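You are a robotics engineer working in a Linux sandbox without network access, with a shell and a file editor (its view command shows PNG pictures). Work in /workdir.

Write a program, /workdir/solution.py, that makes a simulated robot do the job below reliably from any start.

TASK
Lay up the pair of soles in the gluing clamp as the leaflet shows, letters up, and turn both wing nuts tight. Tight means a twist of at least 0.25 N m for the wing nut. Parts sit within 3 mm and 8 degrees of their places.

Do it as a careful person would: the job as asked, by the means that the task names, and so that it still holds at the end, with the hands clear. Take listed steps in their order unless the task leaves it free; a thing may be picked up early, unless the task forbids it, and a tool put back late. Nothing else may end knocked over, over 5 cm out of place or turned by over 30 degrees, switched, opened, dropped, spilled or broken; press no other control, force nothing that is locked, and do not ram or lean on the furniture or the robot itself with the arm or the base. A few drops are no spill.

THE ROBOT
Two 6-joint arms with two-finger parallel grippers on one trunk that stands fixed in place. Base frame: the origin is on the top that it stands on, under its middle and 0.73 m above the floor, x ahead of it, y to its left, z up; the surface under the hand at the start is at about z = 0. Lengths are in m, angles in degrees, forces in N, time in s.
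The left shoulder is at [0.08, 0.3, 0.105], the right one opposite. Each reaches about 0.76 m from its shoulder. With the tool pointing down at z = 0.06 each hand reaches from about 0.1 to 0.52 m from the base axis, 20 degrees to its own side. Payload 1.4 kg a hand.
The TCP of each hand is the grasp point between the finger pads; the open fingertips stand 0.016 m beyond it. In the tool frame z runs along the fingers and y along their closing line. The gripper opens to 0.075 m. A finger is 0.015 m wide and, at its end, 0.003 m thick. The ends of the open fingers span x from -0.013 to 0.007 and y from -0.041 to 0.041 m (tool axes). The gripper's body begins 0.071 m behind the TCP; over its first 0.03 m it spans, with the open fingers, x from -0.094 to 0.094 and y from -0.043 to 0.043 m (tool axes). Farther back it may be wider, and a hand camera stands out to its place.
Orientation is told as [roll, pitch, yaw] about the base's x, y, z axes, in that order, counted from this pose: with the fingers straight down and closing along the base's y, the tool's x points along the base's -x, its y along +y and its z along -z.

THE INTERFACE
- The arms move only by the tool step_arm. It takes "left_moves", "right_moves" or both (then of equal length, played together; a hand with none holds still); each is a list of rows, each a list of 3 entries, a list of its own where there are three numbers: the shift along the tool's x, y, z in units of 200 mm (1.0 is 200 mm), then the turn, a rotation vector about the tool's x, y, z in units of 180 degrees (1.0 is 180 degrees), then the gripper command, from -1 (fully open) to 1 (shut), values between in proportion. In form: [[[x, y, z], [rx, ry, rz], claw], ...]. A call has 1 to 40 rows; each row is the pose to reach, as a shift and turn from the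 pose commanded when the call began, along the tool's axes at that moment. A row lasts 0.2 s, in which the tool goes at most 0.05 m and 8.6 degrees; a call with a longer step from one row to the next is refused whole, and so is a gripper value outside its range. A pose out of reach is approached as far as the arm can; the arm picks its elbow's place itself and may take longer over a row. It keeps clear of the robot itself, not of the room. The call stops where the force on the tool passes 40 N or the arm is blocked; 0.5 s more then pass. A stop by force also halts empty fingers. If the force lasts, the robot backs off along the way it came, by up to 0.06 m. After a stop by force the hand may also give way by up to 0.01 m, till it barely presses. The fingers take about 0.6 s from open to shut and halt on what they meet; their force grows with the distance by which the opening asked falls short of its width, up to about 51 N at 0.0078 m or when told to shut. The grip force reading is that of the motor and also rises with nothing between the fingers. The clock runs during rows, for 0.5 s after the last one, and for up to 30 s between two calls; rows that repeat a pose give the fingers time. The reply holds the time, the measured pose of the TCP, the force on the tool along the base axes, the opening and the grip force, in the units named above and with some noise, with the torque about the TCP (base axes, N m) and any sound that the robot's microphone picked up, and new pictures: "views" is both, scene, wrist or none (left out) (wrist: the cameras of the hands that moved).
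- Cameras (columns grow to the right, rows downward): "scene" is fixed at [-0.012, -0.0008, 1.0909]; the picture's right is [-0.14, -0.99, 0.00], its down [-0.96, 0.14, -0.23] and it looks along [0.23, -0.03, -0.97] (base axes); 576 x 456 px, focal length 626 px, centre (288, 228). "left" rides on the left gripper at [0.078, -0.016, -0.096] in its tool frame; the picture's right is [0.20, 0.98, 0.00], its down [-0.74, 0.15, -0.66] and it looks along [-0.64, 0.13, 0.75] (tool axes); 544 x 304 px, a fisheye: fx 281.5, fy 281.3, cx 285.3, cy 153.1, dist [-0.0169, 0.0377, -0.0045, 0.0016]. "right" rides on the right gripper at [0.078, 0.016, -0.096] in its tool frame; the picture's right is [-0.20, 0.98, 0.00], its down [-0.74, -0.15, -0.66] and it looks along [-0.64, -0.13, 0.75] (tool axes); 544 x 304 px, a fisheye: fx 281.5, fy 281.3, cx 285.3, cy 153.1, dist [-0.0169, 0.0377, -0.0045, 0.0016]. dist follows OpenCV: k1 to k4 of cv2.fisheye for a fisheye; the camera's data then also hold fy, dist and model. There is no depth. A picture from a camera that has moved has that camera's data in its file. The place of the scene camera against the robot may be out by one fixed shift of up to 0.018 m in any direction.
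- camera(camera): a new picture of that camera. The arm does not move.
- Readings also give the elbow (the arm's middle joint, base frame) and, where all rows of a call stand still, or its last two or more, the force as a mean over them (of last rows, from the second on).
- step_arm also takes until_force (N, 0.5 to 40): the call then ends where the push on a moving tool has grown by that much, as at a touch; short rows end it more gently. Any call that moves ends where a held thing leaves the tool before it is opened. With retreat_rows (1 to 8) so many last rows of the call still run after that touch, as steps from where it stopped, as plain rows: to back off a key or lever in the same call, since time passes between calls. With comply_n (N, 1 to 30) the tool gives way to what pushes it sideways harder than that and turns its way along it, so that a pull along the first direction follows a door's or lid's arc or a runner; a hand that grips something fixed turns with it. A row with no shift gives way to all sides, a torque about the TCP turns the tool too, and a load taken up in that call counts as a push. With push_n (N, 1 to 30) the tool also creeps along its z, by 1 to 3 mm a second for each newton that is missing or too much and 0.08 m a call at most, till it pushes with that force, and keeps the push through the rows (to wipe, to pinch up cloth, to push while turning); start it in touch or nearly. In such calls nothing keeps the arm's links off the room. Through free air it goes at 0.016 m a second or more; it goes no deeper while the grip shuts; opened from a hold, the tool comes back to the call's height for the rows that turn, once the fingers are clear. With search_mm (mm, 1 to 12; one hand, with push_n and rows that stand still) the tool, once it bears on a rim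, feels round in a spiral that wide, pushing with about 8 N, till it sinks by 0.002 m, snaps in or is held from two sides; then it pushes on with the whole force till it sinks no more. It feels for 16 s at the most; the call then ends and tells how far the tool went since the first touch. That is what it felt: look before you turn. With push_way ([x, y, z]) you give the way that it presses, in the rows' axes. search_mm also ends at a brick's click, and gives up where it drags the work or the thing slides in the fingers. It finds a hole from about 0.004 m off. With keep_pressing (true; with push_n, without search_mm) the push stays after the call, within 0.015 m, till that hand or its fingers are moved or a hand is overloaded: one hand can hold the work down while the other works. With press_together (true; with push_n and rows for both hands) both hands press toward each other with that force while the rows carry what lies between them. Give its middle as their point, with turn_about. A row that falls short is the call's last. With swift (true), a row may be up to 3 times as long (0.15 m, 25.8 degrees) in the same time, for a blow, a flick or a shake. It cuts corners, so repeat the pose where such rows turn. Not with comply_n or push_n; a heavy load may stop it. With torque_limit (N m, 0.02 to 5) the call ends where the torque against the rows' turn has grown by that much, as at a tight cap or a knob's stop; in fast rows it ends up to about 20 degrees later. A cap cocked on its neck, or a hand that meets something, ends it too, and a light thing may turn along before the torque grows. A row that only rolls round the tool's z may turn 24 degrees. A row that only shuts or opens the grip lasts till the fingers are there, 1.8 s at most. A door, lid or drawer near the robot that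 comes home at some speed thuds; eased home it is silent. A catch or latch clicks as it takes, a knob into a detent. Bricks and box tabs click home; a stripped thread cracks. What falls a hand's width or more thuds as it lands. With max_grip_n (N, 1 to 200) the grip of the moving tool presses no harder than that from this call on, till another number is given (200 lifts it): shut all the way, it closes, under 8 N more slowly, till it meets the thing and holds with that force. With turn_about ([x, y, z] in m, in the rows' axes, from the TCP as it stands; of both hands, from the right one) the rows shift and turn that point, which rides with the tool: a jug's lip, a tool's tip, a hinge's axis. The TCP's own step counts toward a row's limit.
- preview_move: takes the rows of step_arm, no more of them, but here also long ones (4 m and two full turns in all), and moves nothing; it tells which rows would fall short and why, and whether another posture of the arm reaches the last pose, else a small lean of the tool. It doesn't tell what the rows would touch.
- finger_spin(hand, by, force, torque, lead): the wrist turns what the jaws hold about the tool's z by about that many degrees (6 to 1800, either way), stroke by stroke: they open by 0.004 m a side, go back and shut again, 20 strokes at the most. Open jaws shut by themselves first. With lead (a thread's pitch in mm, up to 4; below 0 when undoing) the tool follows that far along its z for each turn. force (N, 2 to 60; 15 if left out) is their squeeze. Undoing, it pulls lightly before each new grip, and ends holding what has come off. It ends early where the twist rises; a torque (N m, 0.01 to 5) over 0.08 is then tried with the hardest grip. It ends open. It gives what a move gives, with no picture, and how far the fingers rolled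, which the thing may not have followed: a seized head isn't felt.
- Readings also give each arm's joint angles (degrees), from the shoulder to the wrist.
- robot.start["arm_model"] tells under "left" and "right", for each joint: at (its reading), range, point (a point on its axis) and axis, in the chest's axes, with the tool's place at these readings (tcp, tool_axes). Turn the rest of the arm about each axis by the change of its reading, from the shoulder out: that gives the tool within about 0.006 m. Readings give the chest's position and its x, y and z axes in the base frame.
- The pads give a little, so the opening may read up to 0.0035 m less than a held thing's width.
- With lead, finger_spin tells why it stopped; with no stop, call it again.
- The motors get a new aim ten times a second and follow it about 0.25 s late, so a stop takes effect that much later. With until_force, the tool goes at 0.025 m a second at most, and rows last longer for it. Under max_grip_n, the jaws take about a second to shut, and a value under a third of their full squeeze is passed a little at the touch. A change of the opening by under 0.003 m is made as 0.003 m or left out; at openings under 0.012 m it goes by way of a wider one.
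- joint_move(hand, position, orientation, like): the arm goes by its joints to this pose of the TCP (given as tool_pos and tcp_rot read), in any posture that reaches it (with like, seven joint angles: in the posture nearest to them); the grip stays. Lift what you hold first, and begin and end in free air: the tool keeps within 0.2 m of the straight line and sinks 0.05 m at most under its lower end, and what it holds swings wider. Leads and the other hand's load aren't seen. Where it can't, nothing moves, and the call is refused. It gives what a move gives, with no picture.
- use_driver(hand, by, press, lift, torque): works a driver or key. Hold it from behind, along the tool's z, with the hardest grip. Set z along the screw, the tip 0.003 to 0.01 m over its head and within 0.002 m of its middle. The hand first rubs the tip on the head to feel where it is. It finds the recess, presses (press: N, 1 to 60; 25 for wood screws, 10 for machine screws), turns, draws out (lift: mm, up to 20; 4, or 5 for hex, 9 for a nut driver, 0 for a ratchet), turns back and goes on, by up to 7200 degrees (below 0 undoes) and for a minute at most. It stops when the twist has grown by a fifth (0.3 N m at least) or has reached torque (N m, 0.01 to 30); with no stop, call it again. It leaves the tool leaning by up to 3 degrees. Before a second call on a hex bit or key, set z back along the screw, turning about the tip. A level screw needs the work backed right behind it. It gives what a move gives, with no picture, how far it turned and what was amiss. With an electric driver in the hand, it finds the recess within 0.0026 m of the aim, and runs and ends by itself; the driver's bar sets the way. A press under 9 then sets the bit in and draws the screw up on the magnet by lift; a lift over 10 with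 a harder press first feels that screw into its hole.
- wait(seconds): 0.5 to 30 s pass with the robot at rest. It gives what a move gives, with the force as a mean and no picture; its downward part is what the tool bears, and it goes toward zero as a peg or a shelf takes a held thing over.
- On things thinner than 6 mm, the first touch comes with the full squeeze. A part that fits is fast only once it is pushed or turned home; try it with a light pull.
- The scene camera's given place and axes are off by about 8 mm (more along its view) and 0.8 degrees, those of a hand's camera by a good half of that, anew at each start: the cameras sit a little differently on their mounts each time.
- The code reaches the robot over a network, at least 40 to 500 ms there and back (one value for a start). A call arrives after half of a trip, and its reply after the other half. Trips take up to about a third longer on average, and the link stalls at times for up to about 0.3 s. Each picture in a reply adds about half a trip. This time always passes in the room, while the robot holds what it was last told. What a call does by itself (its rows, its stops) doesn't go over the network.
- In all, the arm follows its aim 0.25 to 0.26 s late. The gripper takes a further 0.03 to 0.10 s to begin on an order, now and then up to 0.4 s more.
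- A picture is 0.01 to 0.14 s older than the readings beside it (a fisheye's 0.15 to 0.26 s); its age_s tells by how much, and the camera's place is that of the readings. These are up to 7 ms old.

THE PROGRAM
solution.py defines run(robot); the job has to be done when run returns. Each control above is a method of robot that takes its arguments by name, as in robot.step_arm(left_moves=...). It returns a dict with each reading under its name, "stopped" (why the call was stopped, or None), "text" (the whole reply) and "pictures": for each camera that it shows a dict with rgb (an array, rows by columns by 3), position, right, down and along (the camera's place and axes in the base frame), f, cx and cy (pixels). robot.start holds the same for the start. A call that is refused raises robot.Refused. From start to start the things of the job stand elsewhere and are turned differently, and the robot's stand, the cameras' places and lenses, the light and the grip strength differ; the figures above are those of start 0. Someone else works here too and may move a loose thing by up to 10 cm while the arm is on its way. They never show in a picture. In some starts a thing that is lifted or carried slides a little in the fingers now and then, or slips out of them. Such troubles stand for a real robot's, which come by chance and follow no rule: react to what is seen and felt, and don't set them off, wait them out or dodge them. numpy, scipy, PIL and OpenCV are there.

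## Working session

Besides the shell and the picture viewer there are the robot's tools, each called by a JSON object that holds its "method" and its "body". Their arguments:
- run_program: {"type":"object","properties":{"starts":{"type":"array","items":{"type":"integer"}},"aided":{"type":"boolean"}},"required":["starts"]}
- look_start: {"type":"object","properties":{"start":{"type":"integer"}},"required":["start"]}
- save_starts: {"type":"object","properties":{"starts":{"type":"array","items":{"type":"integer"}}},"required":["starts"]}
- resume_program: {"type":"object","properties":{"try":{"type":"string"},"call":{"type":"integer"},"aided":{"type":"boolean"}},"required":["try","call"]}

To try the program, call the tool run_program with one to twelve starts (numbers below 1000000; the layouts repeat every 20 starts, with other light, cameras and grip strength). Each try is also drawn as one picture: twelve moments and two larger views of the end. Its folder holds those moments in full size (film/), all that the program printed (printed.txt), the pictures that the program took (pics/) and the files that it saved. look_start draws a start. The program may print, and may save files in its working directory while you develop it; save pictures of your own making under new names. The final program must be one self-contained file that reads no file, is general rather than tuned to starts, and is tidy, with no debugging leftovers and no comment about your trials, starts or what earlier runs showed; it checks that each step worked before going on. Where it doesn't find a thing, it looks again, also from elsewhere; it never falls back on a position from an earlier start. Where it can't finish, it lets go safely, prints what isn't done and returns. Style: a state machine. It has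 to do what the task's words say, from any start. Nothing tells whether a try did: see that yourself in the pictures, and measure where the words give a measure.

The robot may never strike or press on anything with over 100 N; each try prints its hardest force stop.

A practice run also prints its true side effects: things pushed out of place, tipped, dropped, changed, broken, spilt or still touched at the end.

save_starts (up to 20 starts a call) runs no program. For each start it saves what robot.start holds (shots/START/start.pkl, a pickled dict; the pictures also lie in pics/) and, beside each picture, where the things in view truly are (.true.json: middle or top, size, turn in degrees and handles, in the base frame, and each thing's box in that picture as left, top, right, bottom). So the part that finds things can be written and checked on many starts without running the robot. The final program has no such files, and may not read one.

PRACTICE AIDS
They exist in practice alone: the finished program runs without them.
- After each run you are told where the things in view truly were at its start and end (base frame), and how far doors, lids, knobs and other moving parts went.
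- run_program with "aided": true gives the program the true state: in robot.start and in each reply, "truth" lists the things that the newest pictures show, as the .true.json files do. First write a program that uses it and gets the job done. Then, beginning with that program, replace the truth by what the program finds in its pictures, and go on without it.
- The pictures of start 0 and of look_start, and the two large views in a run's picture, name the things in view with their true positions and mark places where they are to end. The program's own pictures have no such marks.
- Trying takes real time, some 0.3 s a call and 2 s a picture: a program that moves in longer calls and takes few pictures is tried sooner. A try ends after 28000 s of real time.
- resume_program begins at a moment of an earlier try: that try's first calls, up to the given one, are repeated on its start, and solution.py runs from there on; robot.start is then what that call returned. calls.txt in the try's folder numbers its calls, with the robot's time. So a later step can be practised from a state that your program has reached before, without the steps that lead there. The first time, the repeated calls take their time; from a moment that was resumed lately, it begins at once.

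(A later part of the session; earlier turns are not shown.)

{"method": "run_program", "body": {"starts": [101,104,106,110,111,112,113,114,116,117,118,119]}}

```text
start 101: the program ran to its end; ended at 1179 s after 638 calls; force stops 0; side effects: none; picture: runs/028_start101/film.png
truly, at the start (base frame, m): steel clamp bed middle [0.293, -0.116, 0.049], turned -90.0 degrees; black left outsole middle [0.291, 0.058, 0.021], turned -3.0 degrees; white left midsole middle [0.291, -0.292, 0.022], turned 2.0 degrees; pink left footbed middle [0.291, 0.156, 0.021], turned -2.0 degrees; left wooden pressure pad middle [0.454, 0.274, 0.019], turned -63.0 degrees; black right outsole middle [0.291, -0.485, 0.021], turned 3.0 degrees; white right midsole middle [0.291, 0.257, 0.022], turned -2.0 degrees; pink right footbed middle [0.291, -0.387, 0.021], turned 2.0 degrees; right wooden pressure pad middle [0.475, -0.436, 0.019], turned 7.0 degrees; red clamp bar middle [0.48, -0.011, 0.015], turned -90.0 degrees; white nylon washer middle [0.431, -0.081, 0.014], turned -90.0 degrees; red clamp bar middle [0.48, -0.221, 0.015], turned -90.0 degrees; white nylon washer middle [0.392, 0.082, 0.014], turned 155.0 degrees; wing nut middle [0.431, 0.004, 0.022], turned -90.0 degrees; wing nut middle [0.404, -0.12, 0.018], turned 179.0 degrees; teal work board middle [0.343, -0.116, 0.009], turned -90.0 degrees
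truly, at the end (base frame, m): steel clamp bed middle [0.292, -0.117, 0.049], turned -90.0 degrees; black left outsole middle [0.292, -0.065, 0.022], turned 0.0 degrees; white left midsole middle [0.292, -0.065, 0.031], turned 0.0 degrees; pink left footbed middle [0.293, -0.065, 0.039], turned 1.0 degrees; left wooden pressure pad middle [0.294, -0.065, 0.052], turned -1.0 degrees; black right outsole middle [0.291, -0.168, 0.022], turned -1.0 degrees; white right midsole middle [0.293, -0.169, 0.031], turned 1.0 degrees; pink right footbed middle [0.291, -0.167, 0.039], turned 1.0 degrees; right wooden pressure pad middle [0.292, -0.167, 0.052], turned 0.0 degrees; red clamp bar middle [0.251, -0.116, 0.062], turned -91.0 degrees; white nylon washer middle [0.335, -0.118, 0.071], turned -92.0 degrees; red clamp bar middle [0.334, -0.117, 0.062], turned -91.0 degrees; wing nut middle [0.25, -0.116, 0.087], turned 132.0 degrees; wing nut middle [0.334, -0.117, 0.087], turned 113.0 degrees; teal work board middle [0.343, -0.116, 0.009], turned -90.0 degrees
[443] The nut did not go down into its place
[638] The soles are laid up and both wing nuts are tight

start 104: the program ran to its end; ended at 798 s after 296 calls; force stops 0; side effects: none; picture: runs/028_start104/film.png
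truly, at the start (base frame, m): steel clamp bed middle [0.293, -0.116, 0.049], turned -90.0 degrees; black left outsole middle [0.291, 0.058, 0.021], turned -3.0 degrees; white left midsole middle [0.291, -0.292, 0.022], turned 2.0 degrees; pink left footbed middle [0.291, 0.156, 0.021], turned -2.0 degrees; left wooden pressure pad middle [0.452, 0.212, 0.019], turned 90.0 degrees; black right outsole middle [0.291, -0.485, 0.021], turned 3.0 degrees; white right midsole middle [0.291, 0.257, 0.022], turned -2.0 degrees; pink right footbed middle [0.291, -0.387, 0.021], turned 2.0 degrees; right wooden pressure pad middle [0.48, -0.447, 0.019], turned 136.0 degrees; red clamp bar middle [0.48, -0.011, 0.015], turned -90.0 degrees; white nylon washer middle [0.416, -0.294, 0.014], turned -126.0 degrees; red clamp bar middle [0.48, -0.221, 0.015], turned -90.0 degrees; white nylon washer middle [0.419, -0.1, 0.014], turned 26.0 degrees; wing nut middle [0.431, 0.004, 0.022], turned -90.0 degrees; wing nut middle [0.431, -0.236, 0.022], turned -90.0 degrees; teal work board middle [0.343, -0.116, 0.009], turned -90.0 degrees
truly, at the end (base frame, m): steel clamp bed middle [0.293, -0.116, 0.049], turned -90.0 degrees; black left outsole middle [0.277, -0.03, 0.048], turned -1.0 degrees; white left midsole middle [0.291, -0.292, 0.022], turned 2.0 degrees; pink left footbed middle [0.291, 0.156, 0.021], turned -2.0 degrees; left wooden pressure pad middle [0.452, 0.212, 0.019], turned 90.0 degrees; black right outsole middle [0.291, -0.485, 0.021], turned 3.0 degrees; white right midsole middle [0.291, 0.257, 0.022], turned -2.0 degrees; pink right footbed middle [0.291, -0.387, 0.021], turned 2.0 degrees; right wooden pressure pad middle [0.48, -0.447, 0.019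], turned 136.0 degrees; red clamp bar middle [0.48, -0.011, 0.015], turned -90.0 degrees; white nylon washer middle [0.416, -0.294, 0.014], turned -126.0 degrees; red clamp bar middle [0.48, -0.221, 0.015], turned -90.0 degrees; white nylon washer middle [0.419, -0.1, 0.014], turned 26.0 degrees; wing nut middle [0.431, 0.004, 0.022], turned -90.0 degrees; wing nut middle [0.431, -0.236, 0.022], turned -90.0 degrees; teal work board middle [0.343, -0.116, 0.009], turned -90.0 degrees
[45] The left outsole slipped out of the fingers
[90] The left outsole was not found; looking again
[124] The left outsole was not found; looking again
[158] No way found to carry the left outsole
[192] The left outsole was not found; looking again
[226] The left outsole was not found; looking again
[260] No way found to carry the left outsole
[294] The left outsole was not found; looking again
[296] Not done: left outsole, right outsole, left midsole, right midsole, left footbed, right footbed, left pad, right pad, toe bar, heel bar, toe washer, heel washer, toe nut, heel nut

start 106: the program ran to its end; ended at 1222 s after 630 calls; force stops 0; side effects: none; picture: runs/028_start106/film.png
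truly, at the start (base frame, m): steel clamp bed middle [0.243, -0.066, 0.049], turned -90.0 degrees; black left outsole middle [0.241, 0.108, 0.021], turned -3.0 degrees; white left midsole middle [0.241, -0.242, 0.022], turned 2.0 degrees; pink left footbed middle [0.241, 0.206, 0.021], turned -2.0 degrees; left wooden pressure pad middle [0.415, 0.291, 0.019], turned -110.0 degrees; black right outsole middle [0.241, -0.435, 0.021], turned 3.0 degrees; white right midsole middle [0.241, 0.307, 0.022], turned -2.0 degrees; pink right footbed middle [0.241, -0.337, 0.021], turned 2.0 degrees; right wooden pressure pad middle [0.389, -0.426, 0.019], turned -90.0 degrees; red clamp bar middle [0.43, 0.039, 0.015], turned -90.0 degrees; white nylon washer middle [0.374, 0.124, 0.014], turned -145.0 degrees; red clamp bar middle [0.43, -0.171, 0.015], turned -90.0 degrees; white nylon washer middle [0.366, -0.282, 0.014], turned 88.0 degrees; wing nut middle [0.381, 0.054, 0.022], turned -90.0 degrees; wing nut middle [0.374, -0.231, 0.019], turned 88.0 degrees; clamp leaflet middle [0.56, -0.08, 0.133], turned -90.0 degrees
truly, at the end (base frame, m): steel clamp bed middle [0.243, -0.066, 0.049], turned -90.0 degrees; black left outsole middle [0.242, -0.015, 0.022], turned 1.0 degrees; white left midsole middle [0.243, -0.014, 0.031], turned 0.0 degrees; pink left footbed middle [0.243, -0.016, 0.04], turned 0.0 degrees; left wooden pressure pad middle [0.244, -0.015, 0.052], turned -1.0 degrees; black right outsole middle [0.241, -0.117, 0.022], turned 0.0 degrees; white right midsole middle [0.241, -0.117, 0.031], turned 0.0 degrees; pink right footbed middle [0.242, -0.117, 0.039], turned 0.0 degrees; right wooden pressure pad middle [0.242, -0.117, 0.052],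 turned 0.0 degrees; red clamp bar middle [0.201, -0.065, 0.062], turned -91.0 degrees; white nylon washer middle [0.284, -0.066, 0.071], turned 66.0 degrees; red clamp bar middle [0.284, -0.067, 0.062], turned -91.0 degrees; white nylon washer middle [0.2, -0.065, 0.071], turned 144.0 degrees; wing nut middle [0.285, -0.066, 0.087], turned 133.0 degrees; wing nut middle [0.201, -0.066, 0.087], turned 165.0 degrees; teal work board middle [0.293, -0.066, 0.009], turned -90.0 degrees
[630] The soles are laid up and both wing nuts are tight

start 110: the program ran to its end; ended at 1312 s after 603 calls; force stops 0; side effects: none; picture: runs/028_start110/film.png
truly, at the start (base frame, m): steel clamp bed middle [0.293, -0.116, 0.049], turned -90.0 degrees; black left outsole middle [0.291, 0.058, 0.021], turned -3.0 degrees; white left midsole middle [0.291, -0.292, 0.022], turned 2.0 degrees; pink left footbed middle [0.291, 0.156, 0.021], turned -2.0 degrees; left wooden pressure pad middle [0.475, 0.246, 0.019], turned 33.0 degrees; black right outsole middle [0.291, -0.485, 0.021], turned 3.0 degrees; white right midsole middle [0.291, 0.257, 0.022], turned -2.0 degrees; pink right footbed middle [0.291, -0.387, 0.021], turned 2.0 degrees; right wooden pressure pad middle [0.452, -0.444, 0.019], turned -90.0 degrees; red clamp bar middle [0.48, -0.011, 0.015], turned -90.0 degrees; white nylon washer middle [0.431, -0.081, 0.014], turned -90.0 degrees; red clamp bar middle [0.48, -0.221, 0.015], turned -90.0 degrees; white nylon washer middle [0.431, -0.151, 0.014], turned -90.0 degrees; wing nut middle [0.399, 0.067, 0.019], turned -107.0 degrees; wing nut middle [0.413, -0.261, 0.019], turned -166.0 degrees; teal work board middle [0.343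, -0.116, 0.009], turned -90.0 degrees
truly, at the end (base frame, m): steel clamp bed middle [0.293, -0.117, 0.049], turned -90.0 degrees; black left outsole middle [0.292, -0.065, 0.022], turned 0.0 degrees; white left midsole middle [0.292, -0.065, 0.031], turned 0.0 degrees; pink left footbed middle [0.293, -0.066, 0.04], turned 0.0 degrees; left wooden pressure pad middle [0.294, -0.065, 0.052], turned 0.0 degrees; black right outsole middle [0.291, -0.169, 0.022], turned -1.0 degrees; white right midsole middle [0.291, -0.167, 0.031], turned 1.0 degrees; pink right footbed middle [0.292, -0.167, 0.039], turned 0.0 degrees; right wooden pressure pad middle [0.294, -0.169, 0.052], turned 0.0 degrees; red clamp bar middle [0.251, -0.117, 0.062], turned -90.0 degrees; white nylon washer middle [0.252, -0.116, 0.071], turned -82.0 degrees; red clamp bar middle [0.335, -0.116, 0.062], turned -90.0 degrees; white nylon washer middle [0.334, -0.116, 0.071], turned -82.0 degrees; wing nut middle [0.251, -0.117, 0.087], turned -28.0 degrees; wing nut middle [0.335, -0.117, 0.087], turned 114.0 degrees; teal work board middle [0.343, -0.116, 0.009], turned -90.0 degrees
[603] The soles are laid up and both wing nuts are tight

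start 111: the program ran to its end; ended at 1306 s after 707 calls; force stops 0; side effects: none; picture: runs/028_start111/film.png
truly, at the start (base frame, m): steel clamp bed middle [0.293, -0.116, 0.049], turned -90.0 degrees; black left outsole middle [0.291, 0.058, 0.021], turned -3.0 degrees; white left midsole middle [0.291, -0.292, 0.022], turned 2.0 degrees; pink left footbed middle [0.291, 0.156, 0.021], turned -2.0 degrees; left wooden pressure pad middle [0.485, 0.249, 0.019], turned -49.0 degrees; black right outsole middle [0.291, -0.485, 0.021], turned 3.0 degrees; white right midsole middle [0.291, 0.257, 0.022], turned -2.0 degrees; pink right footbed middle [0.291, -0.387, 0.021], turned 2.0 degrees; right wooden pressure pad middle [0.464, -0.424, 0.019], turned -35.0 degrees; red clamp bar middle [0.48, -0.011, 0.015], turned -90.0 degrees; white nylon washer middle [0.395, 0.077, 0.014], turned 74.0 degrees; red clamp bar middle [0.48, -0.221, 0.015], turned -90.0 degrees; white nylon washer middle [0.396, -0.295, 0.014], turned -10.0 degrees; wing nut middle [0.431, 0.004, 0.022], turned -90.0 degrees; wing nut middle [0.415, -0.199, 0.019], turned 47.0 degrees; teal work board middle [0.343, -0.116, 0.009], turned -90.0 degrees
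truly, at the end (base frame, m): steel clamp bed middle [0.293, -0.117, 0.049], turned -90.0 degrees; black left outsole middle [0.292, -0.064, 0.022], turned 0.0 degrees; white left midsole middle [0.293, -0.065, 0.031], turned 1.0 degrees; pink left footbed middle [0.294, -0.065, 0.039], turned 1.0 degrees; left wooden pressure pad middle [0.294, -0.064, 0.052], turned -1.0 degrees; black right outsole middle [0.292, -0.168, 0.022], turned 0.0 degrees; white right midsole middle [0.292, -0.167, 0.03], turned 0.0 degrees; pink right footbed middle [0.293, -0.167, 0.039], turned -1.0 degrees; right wooden pressure pad middle [0.293, -0.168, 0.052], turned 0.0 degrees; red clamp bar middle [0.335, -0.116, 0.062], turned -90.0 degrees; white nylon washer middle [0.251, -0.116, 0.071], turned 34.0 degrees; red clamp bar middle [0.252, -0.117, 0.062], turned 90.0 degrees; white nylon washer middle [0.335, -0.117, 0.071], turned -125.0 degrees; wing nut middle [0.251, -0.116, 0.087], turned 8.0 degrees; wing nut middle [0.335, -0.117, 0.087], turned 138.0 degrees; teal work board middle [0.343, -0.116, 0.009], turned -90.0 degrees
[589] The nut did not go down into its place
[707] The soles are laid up and both wing nuts are tight

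start 112: the program ran to its end; ended at 1197 s after 636 calls; force stops 0; side effects: none; picture: runs/028_start112/film.png
truly, at the start (base frame, m): steel clamp bed middle [0.293, -0.166, 0.049], turned -90.0 degrees; black left outsole middle [0.291, 0.008, 0.021], turned -3.0 degrees; white left midsole middle [0.291, -0.342, 0.022], turned 2.0 degrees; pink left footbed middle [0.291, 0.106, 0.021], turned -2.0 degrees; left wooden pressure pad middle [0.473, 0.161, 0.019], turned -152.0 degrees; black right outsole middle [0.291, -0.535, 0.021], turned 3.0 degrees; white right midsole middle [0.291, 0.207, 0.022], turned -2.0 degrees; pink right footbed middle [0.291, -0.437, 0.021], turned 2.0 degrees; right wooden pressure pad middle [0.458, -0.481, 0.019], turned 44.0 degrees; red clamp bar middle [0.48, -0.061, 0.015], turned -90.0 degrees; white nylon washer middle [0.394, -0.362, 0.014], turned 139.0 degrees; red clamp bar middle [0.48, -0.271, 0.015], turned -90.0 degrees; white nylon washer middle [0.431, -0.201, 0.014], turned -90.0 degrees; wing nut middle [0.422, 0.034, 0.019], turned 70.0 degrees; wing nut middle [0.431, -0.286, 0.022], turned -90.0 degrees; teal work board middle [0.343, -0.166, 0.009], turned -90.0 degrees
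truly, at the end (base frame, m): steel clamp bed middle [0.293, -0.167, 0.049], turned -90.0 degrees; black left outsole middle [0.292, -0.114, 0.022], turned 1.0 degrees; white left midsole middle [0.293, -0.114, 0.031], turned 0.0 degrees; pink left footbed middle [0.293, -0.115, 0.039], turned 0.0 degrees; left wooden pressure pad middle [0.292, -0.115, 0.052], turned 0.0 degrees; black right outsole middle [0.291, -0.219, 0.022], turned -1.0 degrees; white right midsole middle [0.294, -0.218, 0.03], turned -1.0 degrees; pink right footbed middle [0.291, -0.218, 0.039], turned 0.0 degrees; right wooden pressure pad middle [0.293, -0.218, 0.052], turned 0.0 degrees; red clamp bar middle [0.251, -0.167, 0.062], turned -90.0 degrees; white nylon washer middle [0.252, -0.166, 0.071], turned 131.0 degrees; red clamp bar middle [0.334, -0.167, 0.062], turned -89.0 degrees; white nylon washer middle [0.333, -0.167, 0.071], turned -111.0 degrees; wing nut middle [0.251, -0.167, 0.087], turned -76.0 degrees; wing nut middle [0.335, -0.167, 0.087], turned 94.0 degrees; teal work board middle [0.343, -0.166, 0.009], turned -90.0 degrees
[70] The right outsole slipped out of the fingers
[636] The soles are laid up and both wing nuts are tight

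start 113: the program ran to its end; ended at 1542 s after 679 calls; force stops 0; side effects: none; picture: runs/028_start113/film.png
truly, at the start (base frame, m): steel clamp bed middle [0.293, -0.066, 0.049], turned -90.0 degrees; black left outsole middle [0.291, 0.108, 0.021], turned -3.0 degrees; white left midsole middle [0.291, -0.242, 0.022], turned 2.0 degrees; pink left footbed middle [0.291, 0.206, 0.021], turned -2.0 degrees; left wooden pressure pad middle [0.465, 0.301, 0.019], turned 52.0 degrees; black right outsole middle [0.291, -0.435, 0.021], turned 3.0 degrees; white right midsole middle [0.291, 0.307, 0.022], turned -2.0 degrees; pink right footbed middle [0.291, -0.337, 0.021], turned 2.0 degrees; right wooden pressure pad middle [0.477, -0.344, 0.019], turned 177.0 degrees; red clamp bar middle [0.48, 0.039, 0.015], turned -90.0 degrees; white nylon washer middle [0.406, -0.081, 0.014], turned -162.0 degrees; red clamp bar middle [0.48, -0.171, 0.015], turned -90.0 degrees; white nylon washer middle [0.419, -0.236, 0.014], turned 16.0 degrees; wing nut middle [0.431, 0.054, 0.022], turned -90.0 degrees; wing nut middle [0.431, -0.186, 0.022], turned -90.0 degrees; teal work board middle [0.343, -0.066, 0.009], turned -90.0 degrees
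truly, at the end (base frame, m): steel clamp bed middle [0.293, -0.067, 0.049], turned -90.0 degrees; black left outsole middle [0.293, -0.015, 0.022], turned 1.0 degrees; white left midsole middle [0.293, -0.014, 0.031], turned 0.0 degrees; pink left footbed middle [0.295, -0.015, 0.039], turned 0.0 degrees; left wooden pressure pad middle [0.294, -0.014, 0.052], turned 0.0 degrees; black right outsole middle [0.292, -0.118, 0.022], turned 0.0 degrees; white right midsole middle [0.292, -0.118, 0.031], turned 0.0 degrees; pink right footbed middle [0.292, -0.117, 0.039], turned 0.0 degrees; right wooden pressure pad middle [0.294, -0.119, 0.052], turned 1.0 degrees; red clamp bar middle [0.335, -0.066, 0.062], turned -90.0 degrees; white nylon washer middle [0.334, -0.067, 0.071], turned 143.0 degrees; red clamp bar middle [0.252, -0.066, 0.062], turned -90.0 degrees; white nylon washer middle [0.252, -0.065, 0.071], turned -96.0 degrees; wing nut middle [0.335, -0.067, 0.087], turned 106.0 degrees; wing nut middle [0.251, -0.066, 0.087], turned 149.0 degrees; teal work board middle [0.343, -0.066, 0.009], turned -90.0 degrees
[479] The nut did not go down into its place
[679] The soles are laid up and both wing nuts are tight

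start 114: the program ran to its end; ended at 1395 s after 640 calls; force stops 0; side effects: none; picture: runs/028_start114/film.png
truly, at the start (base frame, m): steel clamp bed middle [0.293, -0.016, 0.049], turned -90.0 degrees; black left outsole middle [0.291, 0.158, 0.021], turned -3.0 degrees; white left midsole middle [0.291, -0.192, 0.022], turned 2.0 degrees; pink left footbed middle [0.291, 0.256, 0.021], turned -2.0 degrees; left wooden pressure pad middle [0.452, 0.312, 0.019], turned 90.0 degrees; black right outsole middle [0.291, -0.385, 0.021], turned 3.0 degrees; white right midsole middle [0.291, 0.357, 0.022], turned -2.0 degrees; pink right footbed middle [0.291, -0.287, 0.021], turned 2.0 degrees; right wooden pressure pad middle [0.438, -0.318, 0.019], turned -86.0 degrees; red clamp bar middle [0.48, 0.089, 0.015], turned -90.0 degrees; white nylon washer middle [0.431, 0.019, 0.014], turned -90.0 degrees; red clamp bar middle [0.48, -0.121, 0.015], turned -90.0 degrees; white nylon washer middle [0.414, 0.089, 0.014], turned -111.0 degrees; wing nut middle [0.414, 0.192, 0.019], turned 95.0 degrees; wing nut middle [0.431, -0.136, 0.022], turned -90.0 degrees; teal work board middle [0.343, -0.016, 0.009], turned -90.0 degrees
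truly, at the end (base frame, m): steel clamp bed middle [0.293, -0.016, 0.049], turned -90.0 degrees; black left outsole middle [0.292, 0.036, 0.022], turned 1.0 degrees; white left midsole middle [0.292, 0.035, 0.03], turned 0.0 degrees; pink left footbed middle [0.294, 0.035, 0.039], turned 0.0 degrees; left wooden pressure pad middle [0.295, 0.035, 0.052], turned -1.0 degrees; black right outsole middle [0.291, -0.068, 0.022], turned 0.0 degrees; white right midsole middle [0.292, -0.068, 0.03], turned 0.0 degrees; pink right footbed middle [0.293, -0.068, 0.039], turned -1.0 degrees; right wooden pressure pad middle [0.293, -0.069, 0.052], turned 0.0 degrees; red clamp bar middle [0.251, -0.015, 0.062], turned 89.0 degrees; white nylon washer middle [0.335, -0.017, 0.071], turned -100.0 degrees; red clamp bar middle [0.335, -0.017, 0.062], turned -91.0 degrees; white nylon washer middle [0.25, -0.015, 0.071], turned -130.0 degrees; wing nut middle [0.251, -0.016, 0.087], turned 84.0 degrees; wing nut middle [0.335, -0.017, 0.087], turned 148.0 degrees
[45] The left outsole slipped out of the fingers
[59] The fingers did not close well on the left outsole
[92] The left outsole did not go down into its place
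[640] The soles are laid up and both wing nuts are tight

start 116: the program ran to its end; ended at 1125 s after 825 calls; force stops 0; side effects: none; picture: runs/028_start116/film.png
truly, at the start (base frame, m): steel clamp bed middle [0.293, -0.116, 0.049], turned -90.0 degrees; black left outsole middle [0.291, 0.058, 0.021], turned -3.0 degrees; white left midsole middle [0.291, -0.292, 0.022], turned 2.0 degrees; pink left footbed middle [0.291, 0.156, 0.021], turned -2.0 degrees; left wooden pressure pad middle [0.452, 0.212, 0.019], turned 90.0 degrees; black right outsole middle [0.291, -0.485, 0.021], turned 3.0 degrees; white right midsole middle [0.291, 0.257, 0.022], turned -2.0 degrees; pink right footbed middle [0.291, -0.387, 0.021], turned 2.0 degrees; right wooden pressure pad middle [0.452, -0.444, 0.019], turned -90.0 degrees; red clamp bar middle [0.48, -0.011, 0.015], turned -90.0 degrees; white nylon washer middle [0.405, -0.174, 0.014], turned -90.0 degrees; red clamp bar middle [0.48, -0.221, 0.015], turned -90.0 degrees; white nylon washer middle [0.402, 0.092, 0.014], turned -40.0 degrees; wing nut middle [0.414, -0.053, 0.019], turned 47.0 degrees; wing nut middle [0.428, -0.233, 0.019], turned 89.0 degrees; teal work board middle [0.343, -0.116, 0.009], turned -90.0 degrees
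truly, at the end (base frame, m): steel clamp bed middle [0.293, -0.117, 0.049], turned -90.0 degrees; black left outsole middle [0.292, -0.065, 0.022], turned 0.0 degrees; white left midsole middle [0.293, -0.065, 0.031], turned 0.0 degrees; pink left footbed middle [0.295, -0.066, 0.04], turned 0.0 degrees; left wooden pressure pad middle [0.295, -0.066, 0.052], turned 0.0 degrees; black right outsole middle [0.292, -0.169, 0.022], turned -1.0 degrees; white right midsole middle [0.293, -0.168, 0.031], turned 0.0 degrees; pink right footbed middle [0.293, -0.168, 0.04], turned 0.0 degrees; right wooden pressure pad middle [0.293, -0.169, 0.053], turned 0.0 degrees; red clamp bar middle [0.48, -0.011, 0.015], turned -90.0 degrees; white nylon washer middle [0.405, -0.174, 0.014], turned -90.0 degrees; red clamp bar middle [0.342, -0.229, 0.05], turned 98.0 degrees; white nylon washer middle [0.402, 0.092, 0.014], turned -40.0 degrees; wing nut middle [0.413, -0.055, 0.018], turned 47.0 degrees; wing nut middle [0.428, -0.235, 0.018], turned 89.0 degrees; teal work board middle [0.343, -0.116, 0.009], turned -90.0 degrees
[326] The bar did not go down into its place
[379] The bar did not go down into its place
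[433] The bar did not go down into its place
[485] The bar did not go down into its place
[540] The bar did not go down into its place
[599] The bar did not go down into its place
[613] The bar did not go down into its place
[627] The bar did not go down into its place
[641] The bar did not go down into its place
[654] The bar did not go down into its place
[688] The bar did not go down into its place
[702] The bar did not go down into its place
[716] The bar did not go down into its place
[730] The bar did not go down into its place
[749] The bar did not go down into its place
[763] The bar did not go down into its place
[777] The bar did not go down into its place
[791] The bar did not go down into its place
[805] The bar did not go down into its place
[819] The bar did not go down into its place
[825] Not done: toe bar, heel bar, toe washer, heel washer, toe nut, heel nut

start 117: the program ran to its end; ended at 1449 s after 725 calls; force stops 0; side effects: none; picture: runs/028_start117/film.png
truly, at the start (base frame, m): steel clamp bed middle [0.243, -0.066, 0.049], turned -90.0 degrees; black left outsole middle [0.241, 0.108, 0.021], turned -3.0 degrees; white left midsole middle [0.241, -0.242, 0.022], turned 2.0 degrees; pink left footbed middle [0.241, 0.206, 0.021], turned -2.0 degrees; left wooden pressure pad middle [0.42, 0.298, 0.019], turned 88.0 degrees; black right outsole middle [0.241, -0.435, 0.021], turned 3.0 degrees; white right midsole middle [0.241, 0.307, 0.022], turned -2.0 degrees; pink right footbed middle [0.241, -0.337, 0.021], turned 2.0 degrees; right wooden pressure pad middle [0.402, -0.394, 0.019], turned -90.0 degrees; red clamp bar middle [0.43, 0.039, 0.015], turned -90.0 degrees; white nylon washer middle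 [0.374, -0.044, 0.014], turned 11.0 degrees; red clamp bar middle [0.43, -0.171, 0.015], turned -90.0 degrees; white nylon washer middle [0.375, -0.103, 0.014], turned 51.0 degrees; wing nut middle [0.381, 0.054, 0.022], turned -90.0 degrees; wing nut middle [0.381, -0.186, 0.022], turned -90.0 degrees; clamp leaflet middle [0.56, -0.08, 0.133], turned -90.0 degrees
truly, at the end (base frame, m): steel clamp bed middle [0.243, -0.066, 0.049], turned -90.0 degrees; black left outsole middle [0.242, -0.015, 0.022], turned 0.0 degrees; white left midsole middle [0.241, -0.014, 0.031], turned 1.0 degrees; pink left footbed middle [0.242, -0.015, 0.04], turned 0.0 degrees; left wooden pressure pad middle [0.243, -0.015, 0.052], turned -1.0 degrees; black right outsole middle [0.241, -0.117, 0.022], turned 0.0 degrees; white right midsole middle [0.241, -0.117, 0.031], turned 0.0 degrees; pink right footbed middle [0.242, -0.117, 0.039], turned 0.0 degrees; right wooden pressure pad middle [0.242, -0.117, 0.052], turned 0.0 degrees; red clamp bar middle [0.201, -0.065, 0.062], turned -91.0 degrees; white nylon washer middle [0.285, -0.066, 0.071], turned -157.0 degrees; red clamp bar middle [0.285, -0.066, 0.062], turned -91.0 degrees; white nylon washer middle [0.201, -0.065, 0.071], turned 180.0 degrees; wing nut middle [0.285, -0.067, 0.087], turned -50.0 degrees; wing nut middle [0.201, -0.066, 0.087], turned -8.0 degrees; teal work board middle [0.293, -0.066, 0.009], turned -90.0 degrees
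[74] The right outsole slipped out of the fingers
[210] The left footbed lies out of place
[247] The right footbed slipped out of the fingers
[291] The left pad slipped out of the fingers
[725] The soles are laid up and both wing nuts are tight

start 118: the program ran to its end; ended at 1343 s after 702 calls; force stops 0; side effects: none; picture: runs/028_start118/film.png
truly, at the start (base frame, m): steel clamp bed middle [0.293, -0.116, 0.049], turned -90.0 degrees; black left outsole middle [0.291, 0.058, 0.021], turned -3.0 degrees; white left midsole middle [0.291, -0.292, 0.022], turned 2.0 degrees; pink left footbed middle [0.291, 0.156, 0.021], turned -2.0 degrees; left wooden pressure pad middle [0.452, 0.212, 0.019], turned 90.0 degrees; black right outsole middle [0.291, -0.485, 0.021], turned 3.0 degrees; white right midsole middle [0.291, 0.257, 0.022], turned -2.0 degrees; pink right footbed middle [0.291, -0.387, 0.021], turned 2.0 degrees; right wooden pressure pad middle [0.452, -0.49, 0.019], turned -69.0 degrees; red clamp bar middle [0.48, -0.011, 0.015], turned -90.0 degrees; white nylon washer middle [0.406, -0.305, 0.014], turned -43.0 degrees; red clamp bar middle [0.48, -0.221, 0.015], turned -90.0 degrees; white nylon washer middle [0.431, -0.151, 0.014], turned -90.0 degrees; wing nut middle [0.406, -0.057, 0.018], turned 161.0 degrees; wing nut middle [0.424, -0.241, 0.019], turned -104.0 degrees; teal work board middle [0.343, -0.116, 0.009], turned -90.0 degrees
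truly, at the end (base frame, m): steel clamp bed middle [0.293, -0.117, 0.049], turned -90.0 degrees; black left outsole middle [0.293, -0.065, 0.022], turned 0.0 degrees; white left midsole middle [0.292, -0.065, 0.03], turned 0.0 degrees; pink left footbed middle [0.293, -0.066, 0.039], turned 0.0 degrees; left wooden pressure pad middle [0.294, -0.064, 0.052], turned -1.0 degrees; black right outsole middle [0.292, -0.168, 0.022], turned -1.0 degrees; white right midsole middle [0.292, -0.168, 0.03], turned -1.0 degrees; pink right footbed middle [0.293, -0.168, 0.039], turned -1.0 degrees; right wooden pressure pad middle [0.292, -0.169, 0.052], turned -1.0 degrees; red clamp bar middle [0.251, -0.117, 0.062], turned -91.0 degrees; white nylon washer middle [0.251, -0.116, 0.071], turned -173.0 degrees; red clamp bar middle [0.334, -0.117, 0.062], turned 89.0 degrees; white nylon washer middle [0.334, -0.116, 0.071], turned 139.0 degrees; wing nut middle [0.335, -0.117, 0.087], turned 100.0 degrees; wing nut middle [0.251, -0.116, 0.087], turned -172.0 degrees; teal work board middle [0.343, -0.116, 0.009], turned -90.0 degrees
[392] No way found to carry the nut
[702] The soles are laid up and both wing nuts are tight

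start 119: the program ran to its end; ended at 1203 s after 619 calls; force stops 0; side effects: none; picture: runs/028_start119/film.png
truly, at the start (base frame, m): steel clamp bed middle [0.209, -0.102, 0.049], turned -96.0 degrees; black left outsole middle [0.291, 0.058, 0.021], turned -3.0 degrees; white left midsole middle [0.291, -0.292, 0.022], turned 2.0 degrees; pink left footbed middle [0.291, 0.156, 0.021], turned -2.0 degrees; left wooden pressure pad middle [0.469, 0.259, 0.019], turned 153.0 degrees; black right outsole middle [0.291, -0.485, 0.021], turned 3.0 degrees; white right midsole middle [0.291, 0.257, 0.022], turned -2.0 degrees; pink right footbed middle [0.291, -0.387, 0.021], turned 2.0 degrees; right wooden pressure pad middle [0.452, -0.444, 0.019], turned -90.0 degrees; red clamp bar middle [0.48, -0.011, 0.015], turned -90.0 degrees; white nylon washer middle [0.403, -0.097, 0.014], turned 31.0 degrees; red clamp bar middle [0.48, -0.221, 0.015], turned -90.0 degrees; white nylon washer middle [0.431, -0.151, 0.014], turned -90.0 degrees; wing nut middle [0.424, 0.064, 0.019], turned -50.0 degrees; wing nut middle [0.417, -0.202, 0.019], turned 76.0 degrees; teal work board middle [0.343, -0.116, 0.009], turned -90.0 degrees
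truly, at the end (base frame, m): steel clamp bed middle [0.209, -0.103, 0.049], turned -96.0 degrees; black left outsole middle [0.215, -0.052, 0.022], turned -5.0 degrees; white left midsole middle [0.215, -0.052, 0.031], turned -6.0 degrees; pink left footbed middle [0.215, -0.052, 0.04], turned -6.0 degrees; left wooden pressure pad middle [0.215, -0.051, 0.052], turned -6.0 degrees; black right outsole middle [0.203, -0.154, 0.022], turned -7.0 degrees; white right midsole middle [0.203, -0.153, 0.031], turned -5.0 degrees; pink right footbed middle [0.203, -0.153, 0.039], turned -6.0 degrees; right wooden pressure pad middle [0.205, -0.155, 0.052], turned -5.0 degrees; red clamp bar middle [0.252, -0.107, 0.062], turned -95.0 degrees; white nylon washer middle [0.251, -0.108, 0.071], turned -142.0 degrees; red clamp bar middle [0.169, -0.098, 0.062], turned -96.0 degrees; white nylon washer middle [0.168, -0.098, 0.071], turned -46.0 degrees; wing nut middle [0.168, -0.098, 0.087], turned -25.0 degrees; wing nut middle [0.251, -0.107, 0.087], turned -42.0 degrees; teal work board middle [0.343, -0.116, 0.009], turned -90.0 degrees
[619] The soles are laid up and both wing nuts are tight
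```

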